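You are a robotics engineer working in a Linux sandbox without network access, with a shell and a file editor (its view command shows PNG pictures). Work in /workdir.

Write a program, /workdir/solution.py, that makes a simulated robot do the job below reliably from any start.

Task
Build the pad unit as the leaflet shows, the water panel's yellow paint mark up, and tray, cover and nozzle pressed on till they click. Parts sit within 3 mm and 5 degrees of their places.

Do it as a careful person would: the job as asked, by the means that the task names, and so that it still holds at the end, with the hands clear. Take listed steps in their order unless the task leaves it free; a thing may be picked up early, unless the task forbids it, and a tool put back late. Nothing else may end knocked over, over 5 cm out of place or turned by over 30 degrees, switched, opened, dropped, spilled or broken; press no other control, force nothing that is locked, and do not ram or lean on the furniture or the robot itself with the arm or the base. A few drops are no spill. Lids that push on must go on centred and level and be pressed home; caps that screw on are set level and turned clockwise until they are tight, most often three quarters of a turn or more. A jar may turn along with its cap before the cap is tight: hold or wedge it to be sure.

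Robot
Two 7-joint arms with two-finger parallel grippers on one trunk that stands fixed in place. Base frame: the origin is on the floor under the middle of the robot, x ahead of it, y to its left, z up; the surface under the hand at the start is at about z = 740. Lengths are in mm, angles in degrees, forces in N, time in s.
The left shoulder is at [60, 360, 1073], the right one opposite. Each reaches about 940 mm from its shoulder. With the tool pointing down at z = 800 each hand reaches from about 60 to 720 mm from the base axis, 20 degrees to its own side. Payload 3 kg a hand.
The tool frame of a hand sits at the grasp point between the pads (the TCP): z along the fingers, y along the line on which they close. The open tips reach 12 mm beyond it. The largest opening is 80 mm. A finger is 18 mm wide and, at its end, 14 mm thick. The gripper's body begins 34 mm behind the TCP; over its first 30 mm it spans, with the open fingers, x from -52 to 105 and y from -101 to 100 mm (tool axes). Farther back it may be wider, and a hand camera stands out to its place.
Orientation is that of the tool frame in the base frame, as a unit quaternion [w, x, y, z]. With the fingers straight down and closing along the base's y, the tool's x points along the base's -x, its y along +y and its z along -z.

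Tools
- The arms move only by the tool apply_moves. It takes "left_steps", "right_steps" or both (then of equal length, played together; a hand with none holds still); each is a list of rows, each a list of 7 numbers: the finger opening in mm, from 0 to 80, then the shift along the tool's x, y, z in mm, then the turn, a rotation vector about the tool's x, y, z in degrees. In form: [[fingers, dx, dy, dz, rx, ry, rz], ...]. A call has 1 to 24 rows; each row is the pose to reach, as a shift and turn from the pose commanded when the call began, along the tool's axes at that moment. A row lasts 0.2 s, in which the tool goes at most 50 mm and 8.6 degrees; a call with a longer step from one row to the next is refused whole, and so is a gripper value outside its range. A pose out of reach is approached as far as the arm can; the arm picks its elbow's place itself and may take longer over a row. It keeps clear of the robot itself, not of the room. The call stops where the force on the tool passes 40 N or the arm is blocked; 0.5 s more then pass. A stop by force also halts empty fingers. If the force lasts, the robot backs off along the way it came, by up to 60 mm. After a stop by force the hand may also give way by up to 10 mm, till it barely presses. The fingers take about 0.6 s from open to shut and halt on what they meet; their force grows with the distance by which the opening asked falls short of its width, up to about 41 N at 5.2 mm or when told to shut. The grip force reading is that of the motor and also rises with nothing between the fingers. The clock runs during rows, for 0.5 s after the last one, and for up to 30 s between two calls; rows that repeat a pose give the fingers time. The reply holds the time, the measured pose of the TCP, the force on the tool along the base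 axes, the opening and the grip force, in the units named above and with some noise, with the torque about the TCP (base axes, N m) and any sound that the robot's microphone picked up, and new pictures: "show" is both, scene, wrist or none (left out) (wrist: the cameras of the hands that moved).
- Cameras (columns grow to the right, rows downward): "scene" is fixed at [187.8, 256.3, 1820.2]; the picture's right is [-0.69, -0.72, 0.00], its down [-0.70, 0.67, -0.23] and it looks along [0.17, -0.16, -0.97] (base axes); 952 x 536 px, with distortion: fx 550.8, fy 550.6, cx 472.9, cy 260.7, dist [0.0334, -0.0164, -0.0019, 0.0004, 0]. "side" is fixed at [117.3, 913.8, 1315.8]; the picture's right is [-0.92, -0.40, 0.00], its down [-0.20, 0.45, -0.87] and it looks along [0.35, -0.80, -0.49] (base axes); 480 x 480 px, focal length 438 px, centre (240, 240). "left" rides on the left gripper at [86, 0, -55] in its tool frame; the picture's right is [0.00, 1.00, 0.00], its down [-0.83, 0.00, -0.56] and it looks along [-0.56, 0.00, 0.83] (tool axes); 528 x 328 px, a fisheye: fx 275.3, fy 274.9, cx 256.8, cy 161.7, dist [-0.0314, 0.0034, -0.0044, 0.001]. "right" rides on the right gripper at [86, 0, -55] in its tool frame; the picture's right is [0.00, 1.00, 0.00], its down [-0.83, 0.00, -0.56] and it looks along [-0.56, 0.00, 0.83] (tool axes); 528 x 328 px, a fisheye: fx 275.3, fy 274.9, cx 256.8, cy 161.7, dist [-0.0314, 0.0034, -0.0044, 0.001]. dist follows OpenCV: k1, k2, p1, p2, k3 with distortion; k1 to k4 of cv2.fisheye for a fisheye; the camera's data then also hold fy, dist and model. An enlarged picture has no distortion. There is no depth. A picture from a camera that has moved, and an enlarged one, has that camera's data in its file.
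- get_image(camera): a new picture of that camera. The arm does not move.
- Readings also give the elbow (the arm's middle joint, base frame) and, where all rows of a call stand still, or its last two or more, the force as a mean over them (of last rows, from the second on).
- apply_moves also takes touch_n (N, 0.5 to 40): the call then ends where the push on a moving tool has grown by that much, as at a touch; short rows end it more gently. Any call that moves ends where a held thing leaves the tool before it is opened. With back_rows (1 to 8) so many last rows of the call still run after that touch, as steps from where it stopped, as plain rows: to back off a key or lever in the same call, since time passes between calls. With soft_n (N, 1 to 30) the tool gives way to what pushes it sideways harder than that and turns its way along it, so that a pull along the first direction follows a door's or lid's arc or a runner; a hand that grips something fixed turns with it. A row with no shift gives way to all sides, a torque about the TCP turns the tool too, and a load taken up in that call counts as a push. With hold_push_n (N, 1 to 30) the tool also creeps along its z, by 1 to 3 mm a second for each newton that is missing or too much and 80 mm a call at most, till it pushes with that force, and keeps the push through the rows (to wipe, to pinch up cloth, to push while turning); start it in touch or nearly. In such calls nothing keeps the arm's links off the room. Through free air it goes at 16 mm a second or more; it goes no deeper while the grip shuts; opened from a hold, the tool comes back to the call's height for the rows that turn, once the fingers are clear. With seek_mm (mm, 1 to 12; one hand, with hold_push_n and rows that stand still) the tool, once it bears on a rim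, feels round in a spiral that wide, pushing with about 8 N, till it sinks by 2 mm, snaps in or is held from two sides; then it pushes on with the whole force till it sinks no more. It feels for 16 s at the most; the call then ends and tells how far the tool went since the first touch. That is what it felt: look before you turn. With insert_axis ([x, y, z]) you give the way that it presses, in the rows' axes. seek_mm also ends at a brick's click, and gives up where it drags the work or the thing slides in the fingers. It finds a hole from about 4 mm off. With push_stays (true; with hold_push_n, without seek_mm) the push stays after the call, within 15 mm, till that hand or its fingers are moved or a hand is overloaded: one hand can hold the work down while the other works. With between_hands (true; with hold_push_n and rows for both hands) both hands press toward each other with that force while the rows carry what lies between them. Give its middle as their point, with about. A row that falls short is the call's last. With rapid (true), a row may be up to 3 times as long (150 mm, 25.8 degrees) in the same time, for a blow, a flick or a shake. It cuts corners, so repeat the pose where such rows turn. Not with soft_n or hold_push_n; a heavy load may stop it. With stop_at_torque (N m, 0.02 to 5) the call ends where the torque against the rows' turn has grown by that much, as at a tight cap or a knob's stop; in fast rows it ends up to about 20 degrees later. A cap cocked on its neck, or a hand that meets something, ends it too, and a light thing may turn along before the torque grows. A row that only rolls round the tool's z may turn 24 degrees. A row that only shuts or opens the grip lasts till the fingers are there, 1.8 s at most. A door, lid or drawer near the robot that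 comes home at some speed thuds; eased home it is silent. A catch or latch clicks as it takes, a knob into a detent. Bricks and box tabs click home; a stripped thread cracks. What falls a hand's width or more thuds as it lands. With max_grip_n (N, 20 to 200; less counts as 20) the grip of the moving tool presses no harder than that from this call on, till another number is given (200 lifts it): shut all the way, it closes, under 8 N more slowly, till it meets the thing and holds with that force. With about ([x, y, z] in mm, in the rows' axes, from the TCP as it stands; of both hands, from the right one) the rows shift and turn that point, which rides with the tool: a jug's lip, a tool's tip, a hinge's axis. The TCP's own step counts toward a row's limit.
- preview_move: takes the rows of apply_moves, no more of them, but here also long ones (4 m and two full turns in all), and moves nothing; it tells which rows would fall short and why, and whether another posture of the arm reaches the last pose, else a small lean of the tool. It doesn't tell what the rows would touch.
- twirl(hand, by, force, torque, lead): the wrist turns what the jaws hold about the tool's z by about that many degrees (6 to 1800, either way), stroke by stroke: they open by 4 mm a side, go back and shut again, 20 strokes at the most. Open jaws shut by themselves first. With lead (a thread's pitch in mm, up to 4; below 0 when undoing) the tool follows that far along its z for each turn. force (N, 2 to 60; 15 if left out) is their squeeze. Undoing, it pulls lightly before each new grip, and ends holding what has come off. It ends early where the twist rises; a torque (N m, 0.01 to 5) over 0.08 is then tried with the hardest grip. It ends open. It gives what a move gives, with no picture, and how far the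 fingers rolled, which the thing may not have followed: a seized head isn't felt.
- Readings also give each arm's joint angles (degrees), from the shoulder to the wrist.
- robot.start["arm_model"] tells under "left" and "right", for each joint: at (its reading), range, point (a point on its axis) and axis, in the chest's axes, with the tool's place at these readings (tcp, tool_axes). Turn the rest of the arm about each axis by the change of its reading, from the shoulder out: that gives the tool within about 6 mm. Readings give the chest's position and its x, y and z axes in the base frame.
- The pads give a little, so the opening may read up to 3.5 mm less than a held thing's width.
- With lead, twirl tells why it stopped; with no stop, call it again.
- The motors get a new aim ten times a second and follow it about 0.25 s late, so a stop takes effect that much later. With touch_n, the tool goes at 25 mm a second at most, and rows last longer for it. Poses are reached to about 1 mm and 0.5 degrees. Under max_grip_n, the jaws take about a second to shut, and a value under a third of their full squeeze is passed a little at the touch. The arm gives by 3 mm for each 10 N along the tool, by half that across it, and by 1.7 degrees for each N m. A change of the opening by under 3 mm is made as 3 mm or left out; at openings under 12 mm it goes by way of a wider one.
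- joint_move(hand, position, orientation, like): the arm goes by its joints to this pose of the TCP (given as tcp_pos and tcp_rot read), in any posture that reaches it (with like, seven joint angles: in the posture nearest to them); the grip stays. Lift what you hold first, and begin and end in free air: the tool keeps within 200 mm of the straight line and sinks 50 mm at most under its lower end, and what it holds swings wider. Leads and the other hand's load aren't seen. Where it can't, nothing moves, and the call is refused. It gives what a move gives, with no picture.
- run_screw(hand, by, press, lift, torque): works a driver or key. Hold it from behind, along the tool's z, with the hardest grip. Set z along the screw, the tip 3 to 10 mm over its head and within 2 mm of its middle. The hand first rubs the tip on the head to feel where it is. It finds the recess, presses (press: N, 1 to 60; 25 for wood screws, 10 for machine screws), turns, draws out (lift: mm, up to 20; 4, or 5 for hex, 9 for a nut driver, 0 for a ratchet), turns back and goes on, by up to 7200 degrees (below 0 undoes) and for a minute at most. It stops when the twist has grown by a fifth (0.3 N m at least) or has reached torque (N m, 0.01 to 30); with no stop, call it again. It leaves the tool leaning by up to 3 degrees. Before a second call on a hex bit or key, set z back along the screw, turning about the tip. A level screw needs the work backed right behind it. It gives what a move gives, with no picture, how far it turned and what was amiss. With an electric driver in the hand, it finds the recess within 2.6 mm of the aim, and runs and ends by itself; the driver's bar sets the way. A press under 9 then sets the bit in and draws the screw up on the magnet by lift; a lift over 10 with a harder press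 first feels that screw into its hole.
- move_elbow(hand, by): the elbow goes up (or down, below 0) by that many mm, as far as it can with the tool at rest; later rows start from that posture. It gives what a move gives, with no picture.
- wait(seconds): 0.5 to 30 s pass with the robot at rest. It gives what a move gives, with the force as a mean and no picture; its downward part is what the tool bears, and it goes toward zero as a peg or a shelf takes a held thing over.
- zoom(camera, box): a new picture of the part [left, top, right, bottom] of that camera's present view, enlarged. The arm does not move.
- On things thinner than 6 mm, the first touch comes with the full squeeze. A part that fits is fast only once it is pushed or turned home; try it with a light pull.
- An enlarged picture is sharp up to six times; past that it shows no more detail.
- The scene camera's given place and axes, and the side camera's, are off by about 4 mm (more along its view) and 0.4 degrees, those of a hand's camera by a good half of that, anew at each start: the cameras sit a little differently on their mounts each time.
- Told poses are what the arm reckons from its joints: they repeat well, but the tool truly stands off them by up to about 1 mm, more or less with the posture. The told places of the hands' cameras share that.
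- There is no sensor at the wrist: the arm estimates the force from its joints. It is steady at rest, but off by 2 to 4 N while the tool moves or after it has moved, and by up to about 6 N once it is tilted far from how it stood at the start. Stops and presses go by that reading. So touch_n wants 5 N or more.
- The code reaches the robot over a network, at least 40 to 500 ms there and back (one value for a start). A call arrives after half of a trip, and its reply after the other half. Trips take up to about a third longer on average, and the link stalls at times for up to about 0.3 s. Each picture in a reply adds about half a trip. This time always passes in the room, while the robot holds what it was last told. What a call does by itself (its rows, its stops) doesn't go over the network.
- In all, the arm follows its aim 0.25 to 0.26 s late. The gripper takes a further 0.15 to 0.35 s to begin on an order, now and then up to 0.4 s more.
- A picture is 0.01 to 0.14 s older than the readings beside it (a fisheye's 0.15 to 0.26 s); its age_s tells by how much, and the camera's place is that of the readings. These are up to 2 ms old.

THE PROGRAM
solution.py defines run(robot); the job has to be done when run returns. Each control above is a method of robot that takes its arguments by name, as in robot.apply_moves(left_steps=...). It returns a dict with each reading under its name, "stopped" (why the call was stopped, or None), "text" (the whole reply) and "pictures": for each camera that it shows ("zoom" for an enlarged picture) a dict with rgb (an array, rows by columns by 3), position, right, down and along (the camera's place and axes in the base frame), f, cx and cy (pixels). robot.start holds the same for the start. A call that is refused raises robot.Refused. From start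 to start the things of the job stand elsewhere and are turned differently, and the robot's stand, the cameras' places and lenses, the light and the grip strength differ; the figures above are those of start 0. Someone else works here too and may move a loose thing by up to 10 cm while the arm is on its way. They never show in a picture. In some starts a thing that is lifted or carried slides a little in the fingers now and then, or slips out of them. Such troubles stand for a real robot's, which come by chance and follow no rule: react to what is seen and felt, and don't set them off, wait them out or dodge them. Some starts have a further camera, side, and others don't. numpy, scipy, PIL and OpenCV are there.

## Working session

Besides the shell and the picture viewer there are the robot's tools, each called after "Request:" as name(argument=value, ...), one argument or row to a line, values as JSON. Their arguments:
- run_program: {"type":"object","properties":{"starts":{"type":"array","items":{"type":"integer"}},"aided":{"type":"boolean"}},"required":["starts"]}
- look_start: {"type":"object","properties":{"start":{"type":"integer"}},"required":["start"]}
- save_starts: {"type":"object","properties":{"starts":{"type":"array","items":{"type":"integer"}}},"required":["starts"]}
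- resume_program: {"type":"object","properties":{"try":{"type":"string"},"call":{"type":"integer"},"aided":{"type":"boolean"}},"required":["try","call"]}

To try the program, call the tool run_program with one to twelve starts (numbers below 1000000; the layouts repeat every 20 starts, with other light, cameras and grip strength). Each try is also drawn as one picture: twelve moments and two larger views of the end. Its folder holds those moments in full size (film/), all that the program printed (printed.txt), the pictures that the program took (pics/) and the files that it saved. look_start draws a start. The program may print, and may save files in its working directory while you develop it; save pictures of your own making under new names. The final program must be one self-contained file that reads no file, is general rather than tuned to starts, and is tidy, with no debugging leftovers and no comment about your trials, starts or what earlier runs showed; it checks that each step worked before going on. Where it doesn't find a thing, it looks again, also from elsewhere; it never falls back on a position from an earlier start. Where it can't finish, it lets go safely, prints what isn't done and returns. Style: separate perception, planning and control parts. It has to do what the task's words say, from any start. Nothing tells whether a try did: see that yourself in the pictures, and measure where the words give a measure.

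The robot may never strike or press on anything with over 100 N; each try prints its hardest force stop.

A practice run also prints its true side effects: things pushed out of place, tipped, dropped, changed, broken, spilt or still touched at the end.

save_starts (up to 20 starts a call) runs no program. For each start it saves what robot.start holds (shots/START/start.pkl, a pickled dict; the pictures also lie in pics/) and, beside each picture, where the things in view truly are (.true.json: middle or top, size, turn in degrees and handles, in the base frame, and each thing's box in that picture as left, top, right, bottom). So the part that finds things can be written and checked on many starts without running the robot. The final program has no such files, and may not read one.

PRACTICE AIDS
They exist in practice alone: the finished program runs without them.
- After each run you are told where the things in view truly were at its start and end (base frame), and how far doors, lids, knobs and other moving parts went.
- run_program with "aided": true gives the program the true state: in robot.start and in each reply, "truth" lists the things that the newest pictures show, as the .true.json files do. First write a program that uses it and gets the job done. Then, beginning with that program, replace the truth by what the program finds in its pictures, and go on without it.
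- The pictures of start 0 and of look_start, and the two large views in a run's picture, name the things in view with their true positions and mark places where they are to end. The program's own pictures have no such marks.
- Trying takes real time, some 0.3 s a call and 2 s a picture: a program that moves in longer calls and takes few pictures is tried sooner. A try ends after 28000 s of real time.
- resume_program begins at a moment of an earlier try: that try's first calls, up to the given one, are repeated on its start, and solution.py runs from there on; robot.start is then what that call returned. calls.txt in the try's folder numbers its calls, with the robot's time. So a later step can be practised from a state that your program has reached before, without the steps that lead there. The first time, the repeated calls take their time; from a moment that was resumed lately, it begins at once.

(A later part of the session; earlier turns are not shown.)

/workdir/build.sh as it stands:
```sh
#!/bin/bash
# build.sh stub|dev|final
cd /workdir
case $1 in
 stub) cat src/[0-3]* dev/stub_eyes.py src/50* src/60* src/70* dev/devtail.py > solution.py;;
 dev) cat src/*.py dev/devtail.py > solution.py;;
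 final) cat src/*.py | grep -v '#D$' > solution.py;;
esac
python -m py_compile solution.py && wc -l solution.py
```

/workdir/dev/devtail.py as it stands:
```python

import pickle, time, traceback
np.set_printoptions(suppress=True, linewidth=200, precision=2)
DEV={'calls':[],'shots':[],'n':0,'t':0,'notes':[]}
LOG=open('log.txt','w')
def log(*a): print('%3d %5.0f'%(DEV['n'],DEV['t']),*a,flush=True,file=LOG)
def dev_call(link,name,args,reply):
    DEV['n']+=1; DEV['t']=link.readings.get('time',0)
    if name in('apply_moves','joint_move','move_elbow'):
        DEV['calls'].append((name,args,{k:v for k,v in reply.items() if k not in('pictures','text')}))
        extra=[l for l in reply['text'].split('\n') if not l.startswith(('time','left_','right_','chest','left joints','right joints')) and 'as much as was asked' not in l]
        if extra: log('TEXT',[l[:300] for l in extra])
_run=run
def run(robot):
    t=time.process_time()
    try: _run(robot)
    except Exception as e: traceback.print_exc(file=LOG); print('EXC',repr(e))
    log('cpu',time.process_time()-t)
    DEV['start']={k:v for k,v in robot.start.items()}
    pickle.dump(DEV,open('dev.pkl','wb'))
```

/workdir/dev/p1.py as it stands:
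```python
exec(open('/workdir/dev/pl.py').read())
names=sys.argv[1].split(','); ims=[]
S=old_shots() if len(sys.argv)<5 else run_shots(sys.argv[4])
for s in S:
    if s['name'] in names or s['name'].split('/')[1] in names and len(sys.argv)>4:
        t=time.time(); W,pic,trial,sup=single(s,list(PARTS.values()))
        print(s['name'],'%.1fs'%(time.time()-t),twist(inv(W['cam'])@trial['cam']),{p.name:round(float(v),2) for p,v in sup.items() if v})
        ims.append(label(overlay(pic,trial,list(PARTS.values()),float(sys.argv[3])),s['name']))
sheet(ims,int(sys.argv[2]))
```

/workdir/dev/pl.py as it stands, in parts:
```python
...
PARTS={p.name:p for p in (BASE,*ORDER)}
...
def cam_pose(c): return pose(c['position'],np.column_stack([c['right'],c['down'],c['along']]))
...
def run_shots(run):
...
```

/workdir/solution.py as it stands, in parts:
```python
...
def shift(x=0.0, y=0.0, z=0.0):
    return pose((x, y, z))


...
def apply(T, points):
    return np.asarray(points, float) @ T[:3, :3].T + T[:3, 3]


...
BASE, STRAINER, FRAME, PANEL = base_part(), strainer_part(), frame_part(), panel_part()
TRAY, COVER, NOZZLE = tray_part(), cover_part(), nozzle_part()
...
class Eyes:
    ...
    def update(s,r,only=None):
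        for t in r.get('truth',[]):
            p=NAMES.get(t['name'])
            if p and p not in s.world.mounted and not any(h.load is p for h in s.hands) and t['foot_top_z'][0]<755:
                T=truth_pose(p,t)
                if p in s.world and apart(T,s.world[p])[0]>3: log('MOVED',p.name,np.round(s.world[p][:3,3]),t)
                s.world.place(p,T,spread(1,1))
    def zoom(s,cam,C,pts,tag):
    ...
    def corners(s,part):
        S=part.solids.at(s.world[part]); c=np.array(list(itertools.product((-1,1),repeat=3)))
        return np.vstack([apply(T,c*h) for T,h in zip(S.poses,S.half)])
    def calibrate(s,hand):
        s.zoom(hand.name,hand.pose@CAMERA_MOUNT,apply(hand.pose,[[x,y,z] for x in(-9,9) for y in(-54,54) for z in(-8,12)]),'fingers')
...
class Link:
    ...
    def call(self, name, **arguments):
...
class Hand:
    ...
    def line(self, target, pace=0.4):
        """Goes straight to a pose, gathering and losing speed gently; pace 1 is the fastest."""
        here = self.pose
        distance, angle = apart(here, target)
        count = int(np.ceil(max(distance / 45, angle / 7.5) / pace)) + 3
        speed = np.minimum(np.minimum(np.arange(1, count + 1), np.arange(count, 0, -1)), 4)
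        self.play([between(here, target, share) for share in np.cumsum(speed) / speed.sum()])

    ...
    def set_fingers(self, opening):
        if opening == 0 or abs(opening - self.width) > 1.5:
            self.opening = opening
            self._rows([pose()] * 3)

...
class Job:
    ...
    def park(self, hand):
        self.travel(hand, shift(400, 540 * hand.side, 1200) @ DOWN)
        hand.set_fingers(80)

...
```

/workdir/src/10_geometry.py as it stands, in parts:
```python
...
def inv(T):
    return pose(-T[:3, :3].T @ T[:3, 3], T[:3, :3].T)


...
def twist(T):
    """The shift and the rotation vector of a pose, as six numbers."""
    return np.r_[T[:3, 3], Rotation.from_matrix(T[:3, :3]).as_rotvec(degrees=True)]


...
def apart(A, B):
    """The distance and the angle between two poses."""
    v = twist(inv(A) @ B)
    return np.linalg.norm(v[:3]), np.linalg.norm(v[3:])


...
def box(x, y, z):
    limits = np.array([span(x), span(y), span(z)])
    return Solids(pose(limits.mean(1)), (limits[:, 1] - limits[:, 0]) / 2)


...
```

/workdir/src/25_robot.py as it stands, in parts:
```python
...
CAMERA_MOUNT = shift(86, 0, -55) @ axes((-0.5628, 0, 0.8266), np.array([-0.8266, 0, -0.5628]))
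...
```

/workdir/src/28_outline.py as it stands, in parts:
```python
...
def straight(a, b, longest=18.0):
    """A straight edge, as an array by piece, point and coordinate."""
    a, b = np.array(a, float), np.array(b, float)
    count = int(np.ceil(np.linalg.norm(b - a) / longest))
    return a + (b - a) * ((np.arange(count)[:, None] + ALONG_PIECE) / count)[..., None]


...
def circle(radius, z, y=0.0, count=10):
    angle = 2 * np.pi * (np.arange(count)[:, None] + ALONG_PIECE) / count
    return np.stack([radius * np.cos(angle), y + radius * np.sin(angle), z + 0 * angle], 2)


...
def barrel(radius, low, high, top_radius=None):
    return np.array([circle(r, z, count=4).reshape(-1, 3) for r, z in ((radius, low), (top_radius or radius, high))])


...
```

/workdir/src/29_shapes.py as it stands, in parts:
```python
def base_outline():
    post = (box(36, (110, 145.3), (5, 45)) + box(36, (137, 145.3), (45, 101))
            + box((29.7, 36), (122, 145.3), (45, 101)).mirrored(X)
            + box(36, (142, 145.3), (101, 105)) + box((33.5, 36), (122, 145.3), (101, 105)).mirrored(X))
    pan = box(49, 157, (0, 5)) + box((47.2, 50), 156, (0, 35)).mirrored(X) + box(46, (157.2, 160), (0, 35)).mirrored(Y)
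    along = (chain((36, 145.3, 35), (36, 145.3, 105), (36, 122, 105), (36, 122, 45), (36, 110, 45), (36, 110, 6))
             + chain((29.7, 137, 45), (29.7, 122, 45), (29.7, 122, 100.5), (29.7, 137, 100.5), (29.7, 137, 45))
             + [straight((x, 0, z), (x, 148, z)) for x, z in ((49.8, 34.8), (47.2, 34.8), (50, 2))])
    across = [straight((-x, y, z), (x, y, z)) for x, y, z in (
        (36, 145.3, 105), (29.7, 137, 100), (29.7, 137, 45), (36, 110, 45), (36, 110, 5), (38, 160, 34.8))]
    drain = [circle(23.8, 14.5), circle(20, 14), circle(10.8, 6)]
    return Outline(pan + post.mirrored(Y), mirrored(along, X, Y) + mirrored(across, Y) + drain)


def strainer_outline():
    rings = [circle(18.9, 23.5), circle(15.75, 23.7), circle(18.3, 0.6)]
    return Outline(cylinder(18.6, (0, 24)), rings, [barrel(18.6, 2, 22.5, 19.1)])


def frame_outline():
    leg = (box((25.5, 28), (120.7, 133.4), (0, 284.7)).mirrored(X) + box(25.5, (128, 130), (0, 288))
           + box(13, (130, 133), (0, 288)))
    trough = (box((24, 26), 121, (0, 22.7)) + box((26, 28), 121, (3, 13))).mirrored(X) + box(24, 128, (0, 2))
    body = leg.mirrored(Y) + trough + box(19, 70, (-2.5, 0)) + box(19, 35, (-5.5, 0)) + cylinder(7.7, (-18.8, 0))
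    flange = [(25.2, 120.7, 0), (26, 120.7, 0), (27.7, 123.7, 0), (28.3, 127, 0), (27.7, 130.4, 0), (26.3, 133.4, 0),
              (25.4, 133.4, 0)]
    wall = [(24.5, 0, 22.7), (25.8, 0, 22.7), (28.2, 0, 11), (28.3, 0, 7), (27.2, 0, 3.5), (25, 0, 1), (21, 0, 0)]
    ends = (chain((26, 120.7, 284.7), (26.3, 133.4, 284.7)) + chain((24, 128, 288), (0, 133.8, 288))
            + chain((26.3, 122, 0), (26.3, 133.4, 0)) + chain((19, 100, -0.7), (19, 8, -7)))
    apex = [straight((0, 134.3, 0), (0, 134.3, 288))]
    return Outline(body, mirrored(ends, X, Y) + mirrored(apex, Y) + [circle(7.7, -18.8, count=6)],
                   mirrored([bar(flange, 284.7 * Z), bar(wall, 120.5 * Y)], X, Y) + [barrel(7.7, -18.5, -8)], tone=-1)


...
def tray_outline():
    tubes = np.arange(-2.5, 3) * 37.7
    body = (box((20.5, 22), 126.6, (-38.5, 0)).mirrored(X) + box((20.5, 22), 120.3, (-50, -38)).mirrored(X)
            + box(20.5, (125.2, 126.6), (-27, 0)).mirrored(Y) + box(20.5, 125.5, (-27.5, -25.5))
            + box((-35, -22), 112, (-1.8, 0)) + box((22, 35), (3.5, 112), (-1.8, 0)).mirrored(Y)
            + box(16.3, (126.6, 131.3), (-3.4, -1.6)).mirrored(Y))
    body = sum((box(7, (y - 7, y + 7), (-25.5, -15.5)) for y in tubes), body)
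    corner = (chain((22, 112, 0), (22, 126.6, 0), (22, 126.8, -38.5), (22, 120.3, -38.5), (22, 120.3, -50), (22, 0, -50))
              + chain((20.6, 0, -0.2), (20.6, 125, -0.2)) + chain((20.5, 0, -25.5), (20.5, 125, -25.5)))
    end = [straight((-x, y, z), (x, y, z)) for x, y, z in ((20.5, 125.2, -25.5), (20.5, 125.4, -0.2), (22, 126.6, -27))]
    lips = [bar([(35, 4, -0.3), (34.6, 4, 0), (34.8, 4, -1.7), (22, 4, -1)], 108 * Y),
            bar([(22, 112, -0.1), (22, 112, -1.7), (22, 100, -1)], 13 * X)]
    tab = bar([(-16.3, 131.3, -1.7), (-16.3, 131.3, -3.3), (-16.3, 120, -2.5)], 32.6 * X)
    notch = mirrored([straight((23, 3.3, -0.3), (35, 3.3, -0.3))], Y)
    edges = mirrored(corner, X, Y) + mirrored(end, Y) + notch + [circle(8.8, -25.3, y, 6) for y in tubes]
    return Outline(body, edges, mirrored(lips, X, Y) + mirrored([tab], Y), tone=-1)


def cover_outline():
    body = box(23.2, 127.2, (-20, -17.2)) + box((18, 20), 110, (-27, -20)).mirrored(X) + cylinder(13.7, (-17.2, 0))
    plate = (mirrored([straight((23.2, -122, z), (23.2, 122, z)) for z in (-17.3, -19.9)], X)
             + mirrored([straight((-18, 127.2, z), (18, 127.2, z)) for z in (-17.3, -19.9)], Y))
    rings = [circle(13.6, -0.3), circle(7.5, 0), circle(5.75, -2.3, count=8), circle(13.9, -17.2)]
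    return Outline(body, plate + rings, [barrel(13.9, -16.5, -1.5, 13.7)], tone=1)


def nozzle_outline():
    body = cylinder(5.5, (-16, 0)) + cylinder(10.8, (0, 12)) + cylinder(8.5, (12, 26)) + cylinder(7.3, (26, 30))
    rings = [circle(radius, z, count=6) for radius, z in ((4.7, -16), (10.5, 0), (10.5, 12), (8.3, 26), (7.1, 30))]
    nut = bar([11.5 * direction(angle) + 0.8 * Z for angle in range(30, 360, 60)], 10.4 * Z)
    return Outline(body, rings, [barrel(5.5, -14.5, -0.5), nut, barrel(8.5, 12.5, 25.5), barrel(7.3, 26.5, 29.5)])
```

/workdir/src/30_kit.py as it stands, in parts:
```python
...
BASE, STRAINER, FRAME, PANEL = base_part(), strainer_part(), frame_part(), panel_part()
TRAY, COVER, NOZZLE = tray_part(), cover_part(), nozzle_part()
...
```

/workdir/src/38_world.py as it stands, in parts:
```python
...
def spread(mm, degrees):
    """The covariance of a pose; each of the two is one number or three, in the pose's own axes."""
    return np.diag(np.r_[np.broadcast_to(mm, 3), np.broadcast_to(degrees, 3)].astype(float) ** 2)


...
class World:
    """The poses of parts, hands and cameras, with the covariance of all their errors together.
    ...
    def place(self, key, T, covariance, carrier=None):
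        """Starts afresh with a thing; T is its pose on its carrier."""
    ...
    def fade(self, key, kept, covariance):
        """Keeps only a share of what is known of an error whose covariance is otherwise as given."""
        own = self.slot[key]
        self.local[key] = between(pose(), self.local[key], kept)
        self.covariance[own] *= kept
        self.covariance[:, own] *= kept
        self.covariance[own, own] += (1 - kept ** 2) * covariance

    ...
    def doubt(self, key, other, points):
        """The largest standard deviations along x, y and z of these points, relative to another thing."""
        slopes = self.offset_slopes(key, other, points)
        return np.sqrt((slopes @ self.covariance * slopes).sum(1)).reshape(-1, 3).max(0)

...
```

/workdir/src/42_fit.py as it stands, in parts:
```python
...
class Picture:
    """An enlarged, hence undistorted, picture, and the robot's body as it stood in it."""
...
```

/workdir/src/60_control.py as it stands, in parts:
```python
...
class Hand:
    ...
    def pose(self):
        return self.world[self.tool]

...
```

```bash
cd /workdir && export OMP_NUM_THREADS=1 && python - <<'EOF'
s=open('src/29_shapes.py').read()
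for a,b in [("circle(23.8, 14.5), circle(20, 14)","circle(23.7, 15), circle(19.7, 13.8)"),("(36, 110, 5), (38, 160, 34.8)","(36, 110, 6), (38, 159.8, 35)"),
("(36, 145.3, 35), (36, 145.3, 105), (36, 122, 105), (36, 122, 45), (36, 110, 45), (36, 110, 6)","(35.9, 145.4, 35), (35.9, 145.4, 104.6), (35.8, 122, 104.6), (35.8, 122, 45.2), (35.7, 110, 45.2),\n                   (35.7, 110, 6)"),
("(36, 145.3, 105), (29.7, 137, 100), (29.7, 137, 45)","(36, 145.4, 104.7), (29.7, 137.1, 99.8), (29.7, 137.3, 45.3)"),("((49.8, 34.8), (47.2, 34.8), (50, 2))","((49.7, 35.1), (47.2, 35), (50, 2.2))"),
("box(49, 157, (0, 5))","box(49, 157, (0, 6))"),
("circle(18.9, 23.5), circle(15.75, 23.7), circle(18.3, 0.6)","circle(18.8, 23.4), circle(15.6, 23.8), circle(18.1, 0.4)"),
("(26, 120.7, 0), (27.7, 123.7, 0)","(26.2, 120.8, 0), (27.1, 121.6, 0), (28, 124, 0)"),("(19, 100, -0.7), (19, 8, -7)","(18.4, 100, -0.9), (18.4, 8, -7.2)"),
("circle(7.7, -18.8, count=6)","circle(8.1, -18.7, count=6)"),("barrel(7.7, -18.5, -8)","barrel(8.1, -18.5, -8)"),("(24, 128, 288), (0, 133.8, 288)","(24, 128.3, 288.3), (0, 134.1, 288.3)"),
("(-27.5, -25.5)","(-26.8, -24.8)"),("(-25.5, -15.5)","(-25, -15.5)"),("(20.5, 0, -25.5), (20.5, 125, -25.5)","(20.5, 0, -24.8), (20.5, 125, -24.8)"),("(20.5, 125.2, -25.5), (20.5, 125.4, -0.2), (22, 126.6, -27)","(20.5, 125.3, -24.9), (20.5, 125.4, -0.4), (22, 126.8, -27)"),
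("circle(8.8, -25.3, y, 6)","circle(8.5, -24.7, y, 6)"),("(126.6, 131.3), (-3.4, -1.6)","(126.6, 131), (-2.6, -0.8)"),
("[(-16.3, 131.3, -1.7), (-16.3, 131.3, -3.3), (-16.3, 120, -2.5)]","[(-16.3, 131, -0.9), (-16.3, 131, -2.5), (-16.3, 128.5, -1.7)]"),
("[(35, 4, -0.3), (34.6, 4, 0), (34.8, 4, -1.7), (22, 4, -1)]","[(35.05, 4, -0.6), (34.6, 4, 0), (35, 4, -1.6), (28, 4, -0.9)]"),("[(22, 112, -0.1), (22, 112, -1.7), (22, 100, -1)]","[(22, 112.1, -0.3), (22, 112.1, -1.6), (22, 100, -0.9)]"),
("(22, 126.6, 0), (22, 126.8, -38.5), (22, 120.3, -38.5), (22, 120.3, -50), (22, 0, -50))","(22, 126.6, -0.3), (22.5, 126.8, -38.5), (22.5, 120.2, -38.5), (22.7, 120.2, -49.7),\n                    (22.7, 0, -49.7))"),("(22, 112, 0), (22, 126.6","(22, 112, -0.3), (22, 126.6"),
("box(23.2, 127.2, (-20, -17.2))","box(23.1, 126.6, (-20, -17))"),("straight((23.2, -122, z), (23.2, 122, z)) for z in (-17.3, -19.9)","straight((23.1, -122, z), (23.1, 122, z)) for z in (-17.2, -19.7)"),("straight((-18, 127.2, z), (18, 127.2, z)) for z in (-17.3, -19.9)","straight((-18, 126.6, z), (18, 126.6, z)) for z in (-17.2, -19.7)"),
("circle(13.6, -0.3), circle(7.5, 0)","circle(13.5, -0.7), circle(7.3, -0.1)"),("(4.7, -16), (10.5, 0), (10.5, 12), (8.3, 26), (7.1, 30)","(4.3, -15.9), (10.3, 0), (10.5, 12), (8.2, 25.8), (7.15, 30)"),("barrel(5.5, -14.5","barrel(5.4, -14.5"),("barrel(8.5, 12.5","barrel(8.4, 12.5")]:
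    assert a in s,a
    s=s.replace(a,b)
open('src/29_shapes.py','w').write(s)
EOF
cat > /tmp/l.py <<'EOF'
exec(open('/workdir/dev/pl.py').read())
for r in ('018_start0','018_start1','018_start4'):
  S=run_shots(r); print(r,[(i,s['tag'][:3]+s['tag'][-4:],s['cam'][0]) for i,s in enumerate(S)])
EOF
python /tmp/l.py
```

```text
018_start0 [(0, 'fingers', 'l'), (1, 'fingers', 'r'), (2, 'surrvey', 's'), (3, 'lociner', 'l'), (4, 'lociner', 'l'), (5, 'insiner', 'l'), (6, 'insiner', 'l'), (7, 'insiner', 'r'), (8, 'insiner', 'l'), (9, 'insiner', 'r'), (10, 'insiner', 'l'), (11, 'insiner', 'r'), (12, 'insiner', 'l'), (13, 'insiner', 'r'), (14, 'surrvey', 's'), (15, 'locrame', 'r'), (16, 'locrame', 'r'), (17, 'insrame', 'r'), (18, 'insrame', 'r'), (19, 'insrame', 'l'), (20, 'insrame', 'r'), (21, 'insrame', 'l'), (22, 'insrame', 'r'), (23, 'insrame', 'l'), (24, 'insrame', 'r'), (25, 'insrame', 'l'), (26, 'surrvey', 's'), (27, 'locanel', 'l'), (28, 'locanel', 'l'), (29, 'insanel', 'l'), (30, 'insanel', 'l'), (31, 'insanel', 'r')]
018_start1 [(0, 'fingers', 'l'), (1, 'fingers', 'r'), (2, 'surrvey', 's'), (3, 'lociner', 'l'), (4, 'lociner', 'l'), (5, 'insiner', 'l'), (6, 'insiner', 'l'), (7, 'insiner', 'r'), (8, 'insiner', 'l'), (9, 'insiner', 'r'), (10, 'insiner', 'l'), (11, 'insiner', 'r'), (12, 'insiner', 'l'), (13, 'insiner', 'r'), (14, 'surrvey', 's'), (15, 'locrame', 'l'), (16, 'locrame', 'l'), (17, 'insrame', 'l'), (18, 'insrame', 'l'), (19, 'insrame', 'r'), (20, 'insrame', 'l'), (21, 'insrame', 'r'), (22, 'insrame', 'l'), (23, 'insrame', 'r'), (24, 'insrame', 'l'), (25, 'insrame', 'r'), (26, 'surrvey', 's'), (27, 'locanel', 'r'), (28, 'locanel', 'r'), (29, 'insanel', 'r'), (30, 'insanel', 'r'), (31, 'insanel', 'l'), (32, 'insanel', 'r'), (33, 'insanel', 'l'), (34, 'insanel', 'r'),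 (35, 'insanel', 'l'), (36, 'locanel', 'l'), (37, 'insanel', 'l'), (38, 'insanel', 'r'), (39, 'insanel', 'l'), (40, 'insanel', 'r'), (41, 'surrvey', 's'), (42, 'loctray', 'r'), (43, 'loctray', 'r')]
018_start4 [(0, 'fingers', 'l'), (1, 'fingers', 'r'), (2, 'surrvey', 's'), (3, 'lociner', 'l'), (4, 'lociner', 'l'), (5, 'surrvey', 's'), (6, 'lociner', 'l'), (7, 'lociner', 'l'), (8, 'insiner', 'l'), (9, 'insiner', 'l'), (10, 'insiner', 'r'), (11, 'insiner', 'l'), (12, 'insiner', 'r'), (13, 'insiner', 'l'), (14, 'insiner', 'r'), (15, 'insiner', 'l'), (16, 'insiner', 'r'), (17, 'surrvey', 's'), (18, 'locrame', 'l'), (19, 'locrame', 'l'), (20, 'insrame', 'l'), (21, 'insrame', 'l'), (22, 'insrame', 'r'), (23, 'insrame', 'l'), (24, 'insrame', 'r'), (25, 'insrame', 'l'), (26, 'insrame', 'r'), (27, 'insrame', 'l'), (28, 'insrame', 'r'), (29, 'surrvey', 's'), (30, 'locanel', 'r'), (31, 'locanel', 'r'), (32, 'insanel', 'r'), (33, 'insanel', 'r'), (34, 'insanel', 'l'), (35, 'insanel', 'r'), (36, 'insanel', 'l'), (37, 'insanel', 'r'), (38, 'insanel', 'l'), (39, 'locanel', 'l'), (40, 'insanel', 'l'), (41, 'insanel', 'r'), (42, 'insanel', 'l'), (43, 'insanel', 'r'), (44, 'surrvey', 's'), (45, 'loctray', 'l'), (46, 'loctray', 'l'), (47, 'instray', 'l'), (48, 'instray', 'l'), (49, 'instray', 'r'), (50, 'instray', 'l'), (51, 'instray', 'r'), (52, 'instray', 'l'), (53, 'instray', 'r'), (54, 'instray', 'l'), (55, 'instray', 'r'), (56, 'surrvey', 's'), (57, 'locover', 'l'), (58, 'locover', 'l')]
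```

```bash
cd /workdir && export OMP_NUM_THREADS=1 && python dev/p1.py 30,31,32,34,36,38,39,43,49,51,53,55 4 0.9 018_start4
```

```text
018_start4/30 0.4s [ 0.88 -0.98 -0.15 -0.27  0.02  0.28] {'base': 0.73, 'frame': 0.71, 'panel': 0.86, 'tray': 0.65}
018_start4/31 0.3s [ 0.39 -0.66 -0.13 -0.27 -0.02  0.22] {'base': 0.79, 'frame': 0.71, 'panel': 0.82, 'tray': 0.77}
018_start4/32 0.2s [ 0.54 -0.26 -0.26 -0.22 -0.    0.13] {'base': 0.6, 'frame': 0.74, 'panel': 0.84, 'tray': 0.68, 'nozzle': 0.29}
018_start4/34 0.1s [ 0.5  -1.3   1.26 -0.03  0.24 -0.06] {'frame': 0.76, 'panel': 0.88}
018_start4/36 0.2s [ 0.15 -1.62  1.33 -0.05  0.2  -0.04] {'frame': 0.75, 'panel': 0.89}
018_start4/38 0.2s [ 0.21 -0.99  0.85 -0.25  0.01  0.15] {'base': 0.64, 'frame': 0.79, 'panel': 0.82}
018_start4/39 0.1s [ 1.39  0.34  0.22 -0.07  0.3   0.11] {'panel': 0.72, 'tray': 0.74}
018_start4/43 0.2s [ 0.02  0.28  2.29  0.01  0.09 -0.04] {'base': 0.78, 'frame': 0.69, 'panel': 0.74, 'tray': 0.85, 'cover': 0.89, 'nozzle': 0.7}
018_start4/49 0.2s [-0.53 -0.15  2.8   0.02 -0.03  0.01] {'base': 0.67, 'frame': 0.76, 'panel': 0.77, 'tray': 0.8, 'cover': 0.85}
018_start4/51 0.2s [-0.17  0.17  1.9   0.05 -0.04  0.04] {'base': 0.64, 'frame': 0.76, 'panel': 0.71, 'tray': 0.8, 'cover': 0.84}
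018_start4/53 0.2s [ 0.44  0.18  2.23  0.08 -0.05  0.07] {'base': 0.73, 'frame': 0.77, 'panel': 0.75, 'tray': 0.77, 'cover': 0.84}
018_start4/55 0.3s [ 0.02 -0.71  2.96  0.04 -0.02  0.09] {'base': 0.71, 'frame': 0.77, 'panel': 0.7, 'tray': 0.78, 'cover': 0.84}
```

View /workdir/v/m.png

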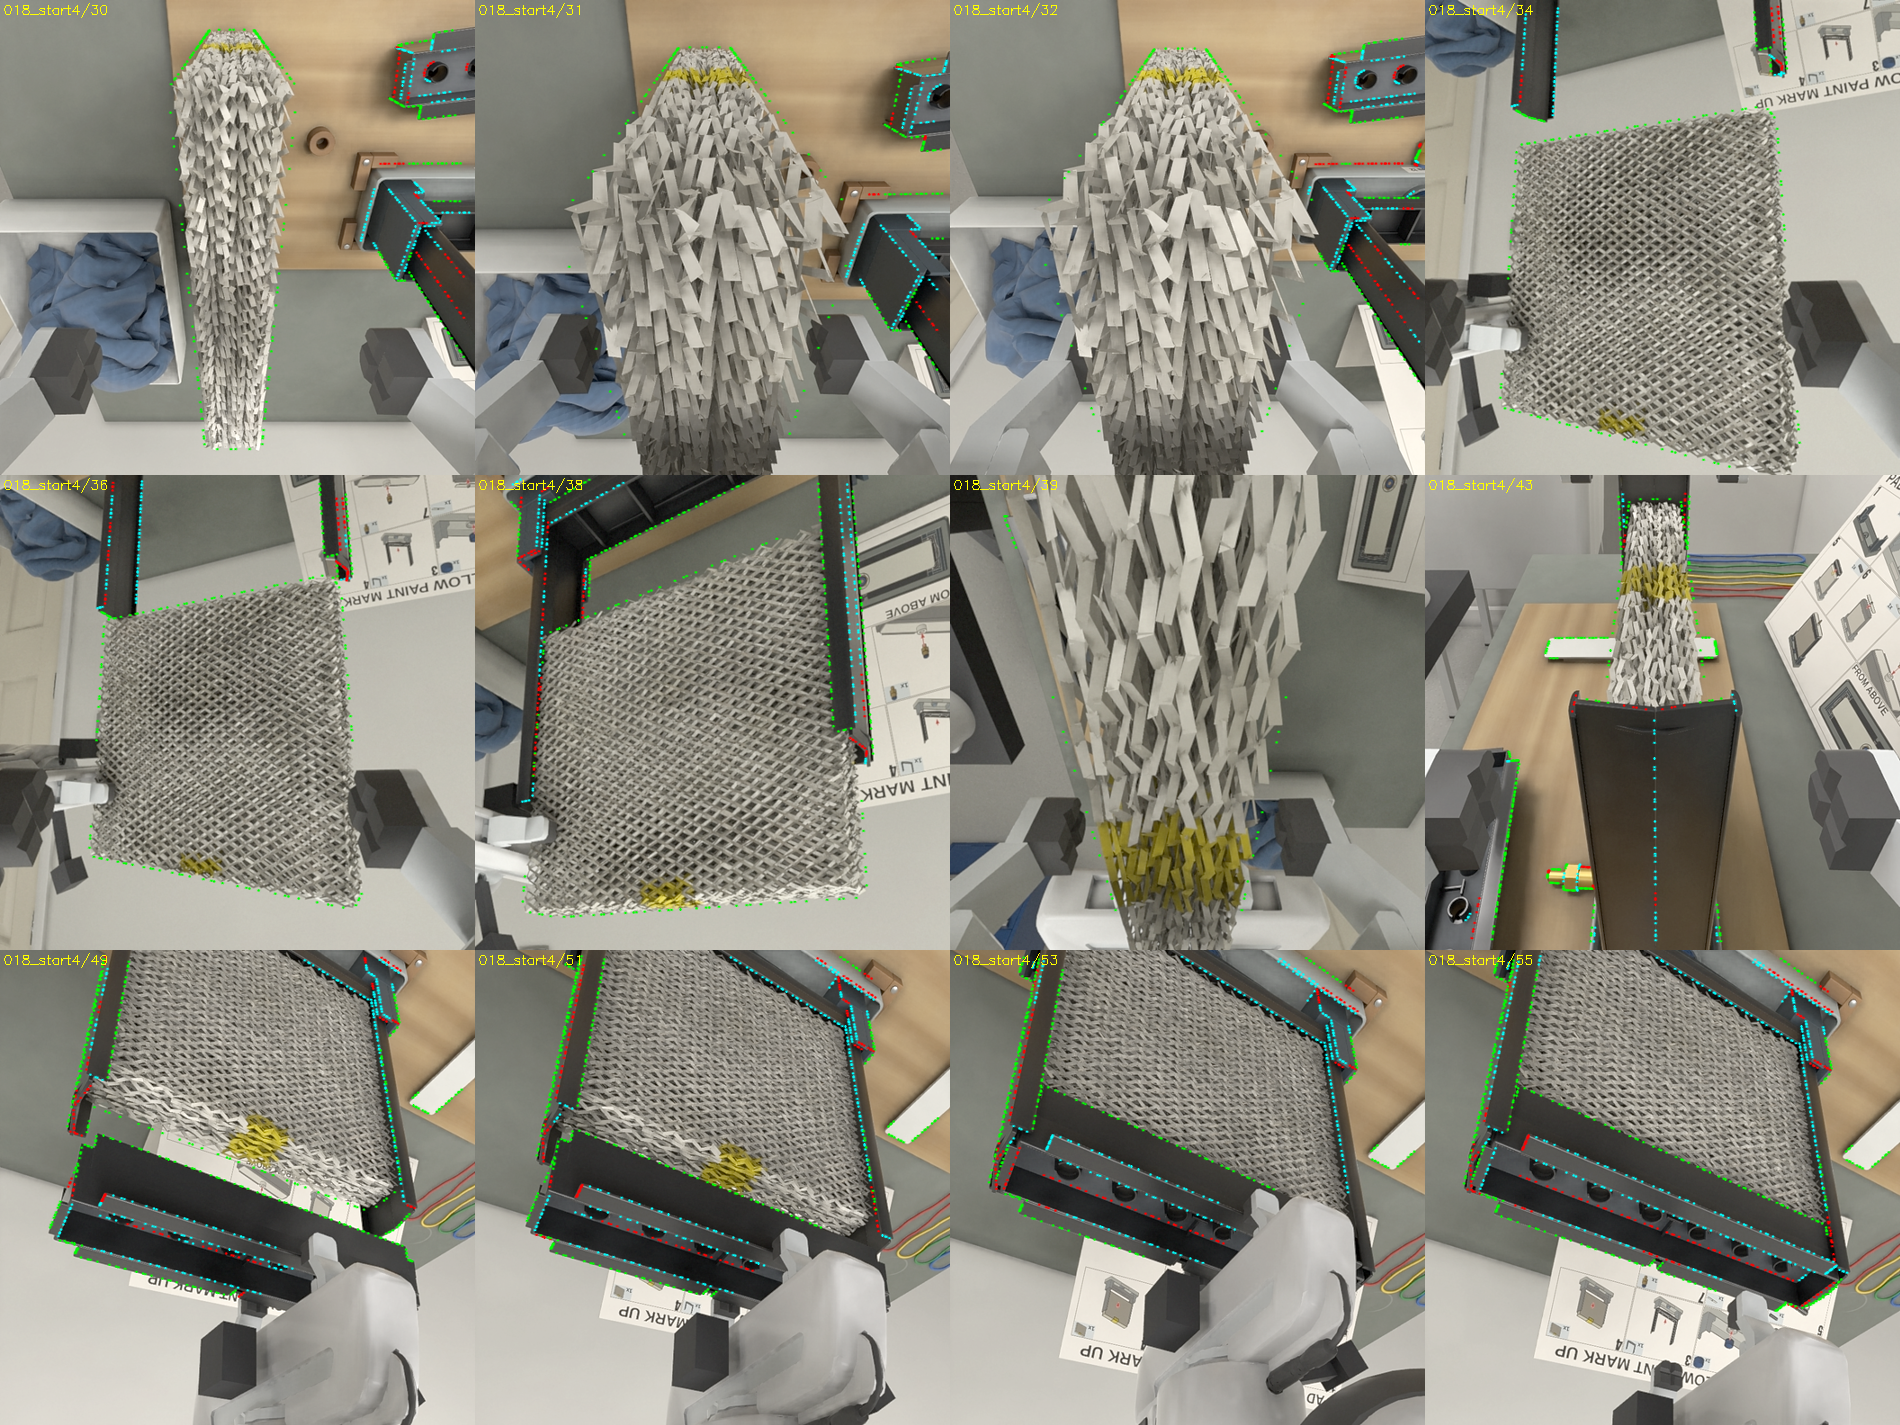

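```bash
cd /workdir && export OMP_NUM_THREADS=1 && cat > /tmp/l.py <<'EOF'
exec(open('/workdir/dev/pl.py').read())
for r in ('018_start4','018_start8','018_start14','018_start1'):
  S=run_shots(r); W=World(); last=S[-1]
  for p,T in last['poses'].items(): W.place(p,T,spread(2,.4) if p is not BASE else spread(.1,.03))
  for h in('left','right'):
    W.local[h+'told']=pose(); W.place(h+'tool',pose(),spread(.6,.06),h+'told'); W.place(h,CAMERA_MOUNT,spread(2,.25),h+'tool')
  for s in S:
    if s['cam']=='scene' or s['held'] and s['held'] not in (TRAY,COVER,PANEL): continue
    parts=[BASE]+[PARTS[m] for m in s['mounted']]
    if FRAME not in parts: continue
    for p,T in s['poses'].items():
        if p.name not in last['mounted'] and p is not BASE or p not in parts: W.local[p]=T if p not in parts else W.local[p]
        elif apart(W[p],T)[0]>10: W.local[p]=T
    h=s['cam']; W.local[h+'told']=cam_pose(s['pic'])@inv(CAMERA_MOUNT); W.fade(h+'tool',0,spread(.6,.06))
    W,sup=fit(W,[Picture(s['pic'],h,s['screens'])],parts)
  for m in last['mounted']: print(r,m,twist(inv(W[BASE])@W[PARTS[m]]),W.doubt(PARTS[m],BASE,W[PARTS[m]][None,:3,3]))
EOF
python /tmp/l.py; grep -h "true-believed\|down\|press" runs/018_start4/printed.txt | cut -c1-150
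```

```text
018_start4 strainer [ 1.04  0.62  7.11  0.01 -0.   39.98] [1.06 1.13 1.31]
018_start4 frame [-0.25  0.18 45.74 -0.05  0.07  0.13] [0.16 0.17 0.25]
018_start4 panel [ -1.24   1.39 185.47   0.25   0.73   0.1 ] [0.52 0.95 0.72]
018_start4 tray [ -0.29   0.41 339.24  -0.09   0.26  -0.23] [0.39 0.3  0.4 ]
018_start8 strainer [ 1.08 -1.11  6.62  0.03 -0.09 20.03] [1.13 0.98 1.42]
018_start8 frame [-1.57 -0.48 47.52  0.05  0.43 -0.05] [0.14 0.16 0.22]
018_start8 panel [  1.64   3.39 187.22   0.39  -0.35   0.03] [0.41 0.94 0.68]
018_start8 tray [  0.44   0.17 337.27  -0.2    0.18   0.  ] [0.32 0.28 0.29]
018_start14 strainer [-0.11 -1.01  5.69  0.02 -0.01  0.  ] [1.36 0.7  1.43]
018_start14 frame [-1.46 -1.54 47.57 -0.16  0.15  0.04] [0.12 0.23 0.24]
018_start14 panel [ -0.51  -1.46 186.87   0.28  -0.12  -0.44] [0.41 1.31 0.89]
018_start14 tray [ -0.62  -0.   337.27  -0.35   0.1    0.4 ] [0.28 0.31 0.3 ]
018_start1 strainer [ 2.21 -1.59  7.58  0.04  0.06  9.99] [0.93 0.83 1.19]
018_start1 frame [-1.46 -0.9  46.26  0.    0.24  0.14] [0.17 0.24 0.24]
018_start1 panel [ -0.32  -2.46 188.97   0.     0.01   0.13] [0.88 1.56 0.93]
```

```bash
cd /workdir && export OMP_NUM_THREADS=1 && cat > dev/m2.py <<'EOF'
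def run_model(robot):
    job=Job(robot); W=job.world; P=job.planner; E=job.eyes
    def fingers(hand,w,tag):
        for sgn in (-1,1): E.zoom(hand.name,hand.pose@CAMERA_MOUNT,apply(hand.pose,[[x,sgn*(y+w/2),z] for x in(-9,9) for y in(0,16) for z in(-12,12)]),tag)
    for hand in job.hands:
        hand.line(shift(z=max(0, 1150 - hand.pose[2, 3])) @ hand.pose); job.park(hand)
    job.link.call('wait',seconds=.5)
    E.update(job.link.call('get_image',camera='scene'))
    c=robot.start['pictures']['scene']; C=pose(c['position'],np.column_stack([c['right'],c['down'],c['along']]))
    E.zoom('scene',C,np.array([[x,y,752] for x in(230,780) for y in(-560,620)]),'all')
    for p in (BASE,TRAY,NOZZLE,STRAINER,PANEL):
        if p in W: E.zoom('scene',C,E.corners(p),'scene '+p.name)
    for hand in job.hands: E.calibrate(hand)
    for hand in job.hands:
        hand.set_fingers(20)
    job.link.call('wait',seconds=.5)
    for hand in job.hands:
        E.zoom(hand.name,hand.pose@CAMERA_MOUNT,apply(hand.pose,[[x,y,z] for x in(-9,9) for y in(-28,28) for z in(-12,12)]),'narrow')
_run=run_model
EOF
./build.sh stub && cat dev/m2.py >> solution.py && sed -i 's/        if self.load:\n            self.world.poses.*//' solution.py && grep -n "world.poses" solution.py
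```

```text
1283 solution.py
1032:            self.world.poses[self.load] = self.pose @ self.held
```

Request:
run_program(
  starts=[20,21,22,23,24,25,26,27,28,29],
  aided=true,
)

```text
start 20: the program ran to its end; ended at 16 s after 19 calls; force stops 0; side effects: none; picture: runs/020_start20/film.png
truly, at the start (base frame, mm): drain strainer middle [353.0, -117.0, 764.0], turned -45.0 degrees; short pad frame middle [429.0, 407.0, 780.0], turned -90.0 degrees; small water panel middle [430.0, -230.0, 878.0], turned -30.0 degrees; black water tray middle [323.0, 119.0, 777.0], turned 72.0 degrees; splash cover middle [455.0, 407.0, 765.0], turned 0.0 degrees; feed nozzle middle [475.0, -163.0, 762.0], turned -156.0 degrees; pad leaflet middle [794.0, 247.0, 873.0], turned -97.0 degrees; drain base middle [490.0, 85.0, 804.0], turned -90.0 degrees; blue work t-shirt middle [658.0, -408.0, 788.0], its own corners (two of the hem, then the upper outer ends) [[649.0, -315.0, 749.0], [677.0, -418.0, 746.0], [528.0, -327.0, 756.0], [717.0, -339.0, 745.0]], the middle of its top edge [626.0, -517.0, 749.0], 12% lying open; pad kit board middle [430.0, 130.0, 761.0], turned -90.0 degrees; white laundry tote middle [635.0, -416.0, 777.0], turned -180.0 degrees
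truly, at the end (base frame, mm): drain strainer middle [353.0, -117.0, 764.0], turned -45.0 degrees; short pad frame middle [429.0, 407.0, 780.0], turned -90.0 degrees; small water panel middle [430.0, -230.0, 878.0], turned -30.0 degrees; black water tray middle [323.0, 119.0, 777.0], turned 72.0 degrees; splash cover middle [455.0, 407.0, 765.0], turned 0.0 degrees; feed nozzle middle [475.0, -163.0, 762.0], turned -156.0 degrees

start 21: the program ran to its end; ended at 17 s after 19 calls; force stops 0; side effects: none; picture: runs/020_start21/film.png
truly, at the start (base frame, mm): drain strainer middle [398.0, -201.0, 764.0], turned -165.0 degrees; short pad frame middle [529.0, 357.0, 780.0], turned -90.0 degrees; small water panel middle [530.0, -280.0, 878.0], turned -35.0 degrees; black water tray middle [474.0, -12.0, 777.0], turned -97.0 degrees; splash cover middle [555.0, 357.0, 765.0], turned 0.0 degrees; feed nozzle middle [471.0, -180.0, 762.0], turned -66.0 degrees; drain base middle [590.0, 35.0, 804.0], turned -90.0 degrees; pad kit board middle [530.0, 80.0, 761.0], turned -90.0 degrees; pad leaflet middle [867.0, 298.0, 873.0], turned -85.0 degrees
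truly, at the end (base frame, mm): drain strainer middle [398.0, -201.0, 764.0], turned -165.0 degrees; short pad frame middle [529.0, 357.0, 780.0], turned -90.0 degrees; small water panel middle [530.0, -280.0, 878.0], turned -35.0 degrees; black water tray middle [474.0, -12.0, 777.0], turned -97.0 degrees; splash cover middle [555.0, 357.0, 765.0], turned 0.0 degrees; feed nozzle middle [471.0, -180.0, 762.0], turned -66.0 degrees

start 22: the program ran to its end; ended at 22 s after 20 calls; force stops 0; side effects: none; picture: runs/020_start22/film.png
truly, at the start (base frame, mm): drain strainer middle [486.0, -315.0, 764.0], turned 78.0 degrees; short pad frame middle [579.0, 207.0, 780.0], turned -90.0 degrees; small water panel middle [580.0, -430.0, 878.0], turned -37.0 degrees; black water tray middle [448.0, -145.0, 777.0], turned -85.0 degrees; splash cover middle [605.0, 207.0, 765.0], turned 0.0 degrees; feed nozzle middle [565.0, -12.0, 762.0], turned 179.0 degrees; drain base middle [640.0, -115.0, 804.0], turned -90.0 degrees; pad kit board middle [580.0, -70.0, 761.0], turned -90.0 degrees; pad leaflet middle [916.0, 31.0, 873.0], turned -81.0 degrees
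truly, at the end (base frame, mm): drain strainer middle [486.0, -315.0, 764.0], turned 78.0 degrees; short pad frame middle [579.0, 207.0, 780.0], turned -90.0 degrees; small water panel middle [580.0, -430.0, 878.0], turned -37.0 degrees; black water tray middle [448.0, -145.0, 777.0], turned -85.0 degrees; splash cover middle [605.0, 207.0, 765.0], turned 0.0 degrees; feed nozzle middle [565.0, -12.0, 762.0], turned 179.0 degrees

start 23: the program ran to its end; ended at 16 s after 19 calls; force stops 0; side effects: none; picture: runs/020_start23/film.png
truly, at the start (base frame, mm): drain strainer middle [491.0, -212.0, 764.0], turned -103.0 degrees; short pad frame middle [529.0, 357.0, 780.0], turned -90.0 degrees; small water panel middle [530.0, -280.0, 878.0], turned -32.0 degrees; black water tray middle [430.0, 35.0, 777.0], turned -90.0 degrees; splash cover middle [555.0, 357.0, 765.0], turned 0.0 degrees; feed nozzle middle [513.0, -92.0, 762.0], turned -69.0 degrees; drain base middle [590.0, 35.0, 804.0], turned -90.0 degrees; pad kit board middle [530.0, 80.0, 761.0], turned -90.0 degrees; blue work t-shirt middle [758.0, -458.0, 788.0], its own corners (two of the hem, then the upper outer ends) [[749.0, -365.0, 749.0], [777.0, -469.0, 746.0], [628.0, -378.0, 756.0], [817.0, -389.0, 745.0]], the middle of its top edge [725.0, -567.0, 749.0], 12% lying open; pad leaflet middle [861.0, 260.0, 873.0], turned -80.0 degrees; white laundry tote middle [735.0, -466.0, 777.0], turned -180.0 degrees
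truly, at the end (base frame, mm): drain strainer middle [491.0, -212.0, 764.0], turned -103.0 degrees; short pad frame middle [529.0, 357.0, 780.0], turned -90.0 degrees; small water panel middle [530.0, -280.0, 878.0], turned -32.0 degrees; black water tray middle [430.0, 35.0, 777.0], turned -90.0 degrees; splash cover middle [555.0, 357.0, 765.0], turned 0.0 degrees; feed nozzle middle [513.0, -92.0, 762.0], turned -69.0 degrees

start 24: the program ran to its end; ended at 16 s after 20 calls; force stops 0; side effects: none; picture: runs/020_start24/film.png
truly, at the start (base frame, mm): drain strainer middle [528.0, -350.0, 764.0], turned 52.0 degrees; short pad frame middle [479.0, 207.0, 780.0], turned -90.0 degrees; small water panel middle [480.0, -430.0, 878.0], turned -28.0 degrees; black water tray middle [378.0, -150.0, 777.0], turned 97.0 degrees; splash cover middle [505.0, 207.0, 765.0], turned 0.0 degrees; feed nozzle middle [466.0, -132.0, 762.0], turned 87.0 degrees; pad leaflet middle [837.0, 97.0, 873.0], turned -86.0 degrees; drain base middle [540.0, -115.0, 804.0], turned -90.0 degrees; pad kit board middle [480.0, -70.0, 761.0], turned -90.0 degrees; blue work t-shirt middle [708.0, -608.0, 788.0], its own corners (two of the hem, then the upper outer ends) [[699.0, -515.0, 749.0], [727.0, -618.0, 746.0], [578.0, -527.0, 756.0], [767.0, -539.0, 745.0]], the middle of its top edge [676.0, -717.0, 749.0], 12% lying open; white laundry tote middle [685.0, -616.0, 777.0], turned -180.0 degrees
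truly, at the end (base frame, mm): drain strainer middle [528.0, -350.0, 764.0], turned 52.0 degrees; short pad frame middle [479.0, 207.0, 780.0], turned -90.0 degrees; small water panel middle [480.0, -430.0, 878.0], turned -28.0 degrees; black water tray middle [378.0, -150.0, 777.0], turned 97.0 degrees; splash cover middle [505.0, 207.0, 765.0], turned 0.0 degrees; feed nozzle middle [466.0, -132.0, 762.0], turned 87.0 degrees

start 25: the program ran to its end; ended at 19 s after 20 calls; force stops 0; side effects: none; picture: runs/020_start25/film.png
truly, at the start (base frame, mm): drain strainer middle [414.0, -208.0, 764.0], turned 7.0 degrees; short pad frame middle [479.0, 307.0, 780.0], turned -90.0 degrees; small water panel middle [480.0, -330.0, 878.0], turned -64.0 degrees; black water tray middle [349.0, -38.0, 777.0], turned 102.0 degrees; splash cover middle [505.0, 307.0, 765.0], turned 0.0 degrees; feed nozzle middle [369.0, -264.0, 762.0], turned -73.0 degrees; drain base middle [540.0, -15.0, 804.0], turned -90.0 degrees; pad kit board middle [480.0, 30.0, 761.0], turned -90.0 degrees; pad leaflet middle [832.0, 147.0, 873.0], turned -99.0 degrees; blue work t-shirt middle [708.0, -508.0, 788.0], its own corners (two of the hem, then the upper outer ends) [[699.0, -415.0, 749.0], [727.0, -518.0, 746.0], [578.0, -427.0, 756.0], [767.0, -439.0, 745.0]], the middle of its top edge [676.0, -617.0, 749.0], 12% lying open; white laundry tote middle [685.0, -516.0, 777.0], turned -180.0 degrees
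truly, at the end (base frame, mm): drain strainer middle [414.0, -208.0, 764.0], turned 7.0 degrees; short pad frame middle [479.0, 307.0, 780.0], turned -90.0 degrees; small water panel middle [480.0, -330.0, 878.0], turned -64.0 degrees; black water tray middle [349.0, -38.0, 777.0], turned 102.0 degrees; splash cover middle [505.0, 307.0, 765.0], turned 0.0 degrees; feed nozzle middle [369.0, -264.0, 762.0], turned -73.0 degrees

start 26: the program ran to its end; ended at 16 s after 19 calls; force stops 0; side effects: none; picture: runs/020_start26/film.png
truly, at the start (base frame, mm): drain strainer middle [298.0, -209.0, 764.0], turned -23.0 degrees; short pad frame middle [429.0, 357.0, 780.0], turned -90.0 degrees; small water panel middle [430.0, -280.0, 878.0], turned -40.0 degrees; black water tray middle [330.0, 35.0, 777.0], turned -90.0 degrees; splash cover middle [455.0, 357.0, 765.0], turned 0.0 degrees; feed nozzle middle [393.0, -139.0, 762.0], turned 38.0 degrees; pad leaflet middle [725.0, 214.0, 873.0], turned -93.0 degrees; drain base middle [490.0, 35.0, 804.0], turned -90.0 degrees; blue work t-shirt middle [658.0, -458.0, 788.0], its own corners (two of the hem, then the upper outer ends) [[649.0, -365.0, 749.0], [677.0, -469.0, 746.0], [528.0, -378.0, 756.0], [717.0, -389.0, 745.0]], the middle of its top edge [625.0, -567.0, 749.0], 12% lying open; pad kit board middle [430.0, 80.0, 761.0], turned -90.0 degrees; white laundry tote middle [635.0, -466.0, 777.0], turned -180.0 degrees
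truly, at the end (base frame, mm): drain strainer middle [298.0, -209.0, 764.0], turned -23.0 degrees; short pad frame middle [429.0, 357.0, 780.0], turned -90.0 degrees; small water panel middle [430.0, -280.0, 878.0], turned -40.0 degrees; black water tray middle [330.0, 35.0, 777.0], turned -90.0 degrees; splash cover middle [455.0, 357.0, 765.0], turned 0.0 degrees; feed nozzle middle [393.0, -139.0, 762.0], turned 38.0 degrees

start 27: the program ran to its end; ended at 20 s after 20 calls; force stops 0; side effects: none; picture: runs/020_start27/film.png
truly, at the start (base frame, mm): drain strainer middle [464.0, -275.0, 764.0], turned -105.0 degrees; short pad frame middle [529.0, 257.0, 780.0], turned -90.0 degrees; small water panel middle [530.0, -380.0, 878.0], turned -31.0 degrees; black water tray middle [430.0, -65.0, 777.0], turned -90.0 degrees; splash cover middle [555.0, 257.0, 765.0], turned 0.0 degrees; feed nozzle middle [560.0, -312.0, 762.0], turned -16.0 degrees; pad kit board middle [530.0, -20.0, 761.0], turned -90.0 degrees; drain base middle [590.0, -65.0, 804.0], turned -90.0 degrees
truly, at the end (base frame, mm): drain strainer middle [464.0, -275.0, 764.0], turned -105.0 degrees; short pad frame middle [529.0, 257.0, 780.0], turned -90.0 degrees; small water panel middle [530.0, -380.0, 878.0], turned -31.0 degrees; black water tray middle [430.0, -65.0, 777.0], turned -90.0 degrees; splash cover middle [555.0, 257.0, 765.0], turned 0.0 degrees; feed nozzle middle [560.0, -312.0, 762.0], turned -16.0 degrees

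start 28: the program ran to its end; ended at 22 s after 20 calls; force stops 0; side effects: none; picture: runs/020_start28/film.png
truly, at the start (base frame, mm): drain strainer middle [564.0, -323.0, 764.0], turned 104.0 degrees; short pad frame middle [529.0, 257.0, 780.0], turned -90.0 degrees; small water panel middle [530.0, -380.0, 878.0], turned -34.0 degrees; black water tray middle [430.0, -65.0, 777.0], turned -90.0 degrees; splash cover middle [555.0, 257.0, 765.0], turned 0.0 degrees; feed nozzle middle [473.0, -232.0, 762.0], turned 66.0 degrees; blue work t-shirt middle [758.0, -558.0, 788.0], its own corners (two of the hem, then the upper outer ends) [[749.0, -465.0, 749.0], [777.0, -569.0, 746.0], [628.0, -478.0, 756.0], [817.0, -489.0, 745.0]], the middle of its top edge [725.0, -667.0, 749.0], 12% lying open; white laundry tote middle [735.0, -566.0, 777.0], turned -180.0 degrees; pad kit board middle [530.0, -20.0, 761.0], turned -90.0 degrees; drain base middle [590.0, -65.0, 804.0], turned -90.0 degrees
truly, at the end (base frame, mm): drain strainer middle [564.0, -323.0, 764.0], turned 104.0 degrees; short pad frame middle [529.0, 257.0, 780.0], turned -90.0 degrees; small water panel middle [530.0, -380.0, 878.0], turned -34.0 degrees; black water tray middle [430.0, -65.0, 777.0], turned -90.0 degrees; splash cover middle [555.0, 257.0, 765.0], turned 0.0 degrees; feed nozzle middle [473.0, -232.0, 762.0], turned 66.0 degrees

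start 29: the program ran to its end; ended at 20 s after 20 calls; force stops 0; side effects: none; picture: runs/020_start29/film.png
truly, at the start (base frame, mm): drain strainer middle [468.0, -330.0, 764.0], turned -101.0 degrees; short pad frame middle [429.0, 207.0, 780.0], turned -90.0 degrees; small water panel middle [430.0, -430.0, 878.0], turned -29.0 degrees; black water tray middle [370.0, -82.0, 777.0], turned 95.0 degrees; splash cover middle [455.0, 207.0, 765.0], turned 0.0 degrees; feed nozzle middle [316.0, -275.0, 762.0], turned 12.0 degrees; pad leaflet middle [800.0, 21.0, 873.0], turned -101.0 degrees; drain base middle [490.0, -115.0, 804.0], turned -90.0 degrees; blue work t-shirt middle [658.0, -608.0, 788.0], its own corners (two of the hem, then the upper outer ends) [[649.0, -515.0, 749.0], [677.0, -618.0, 746.0], [528.0, -527.0, 756.0], [717.0, -539.0, 745.0]], the middle of its top edge [626.0, -717.0, 749.0], 12% lying open; white laundry tote middle [635.0, -616.0, 777.0], turned -180.0 degrees; pad kit board middle [430.0, -70.0, 761.0], turned -90.0 degrees
truly, at the end (base frame, mm): drain strainer middle [468.0, -330.0, 764.0], turned -101.0 degrees; short pad frame middle [429.0, 207.0, 780.0], turned -90.0 degrees; small water panel middle [430.0, -430.0, 878.0], turned -29.0 degrees; black water tray middle [370.0, -82.0, 777.0], turned 95.0 degrees; splash cover middle [455.0, 207.0, 765.0], turned 0.0 degrees; feed nozzle middle [316.0, -275.0, 762.0], turned 12.0 degrees
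```

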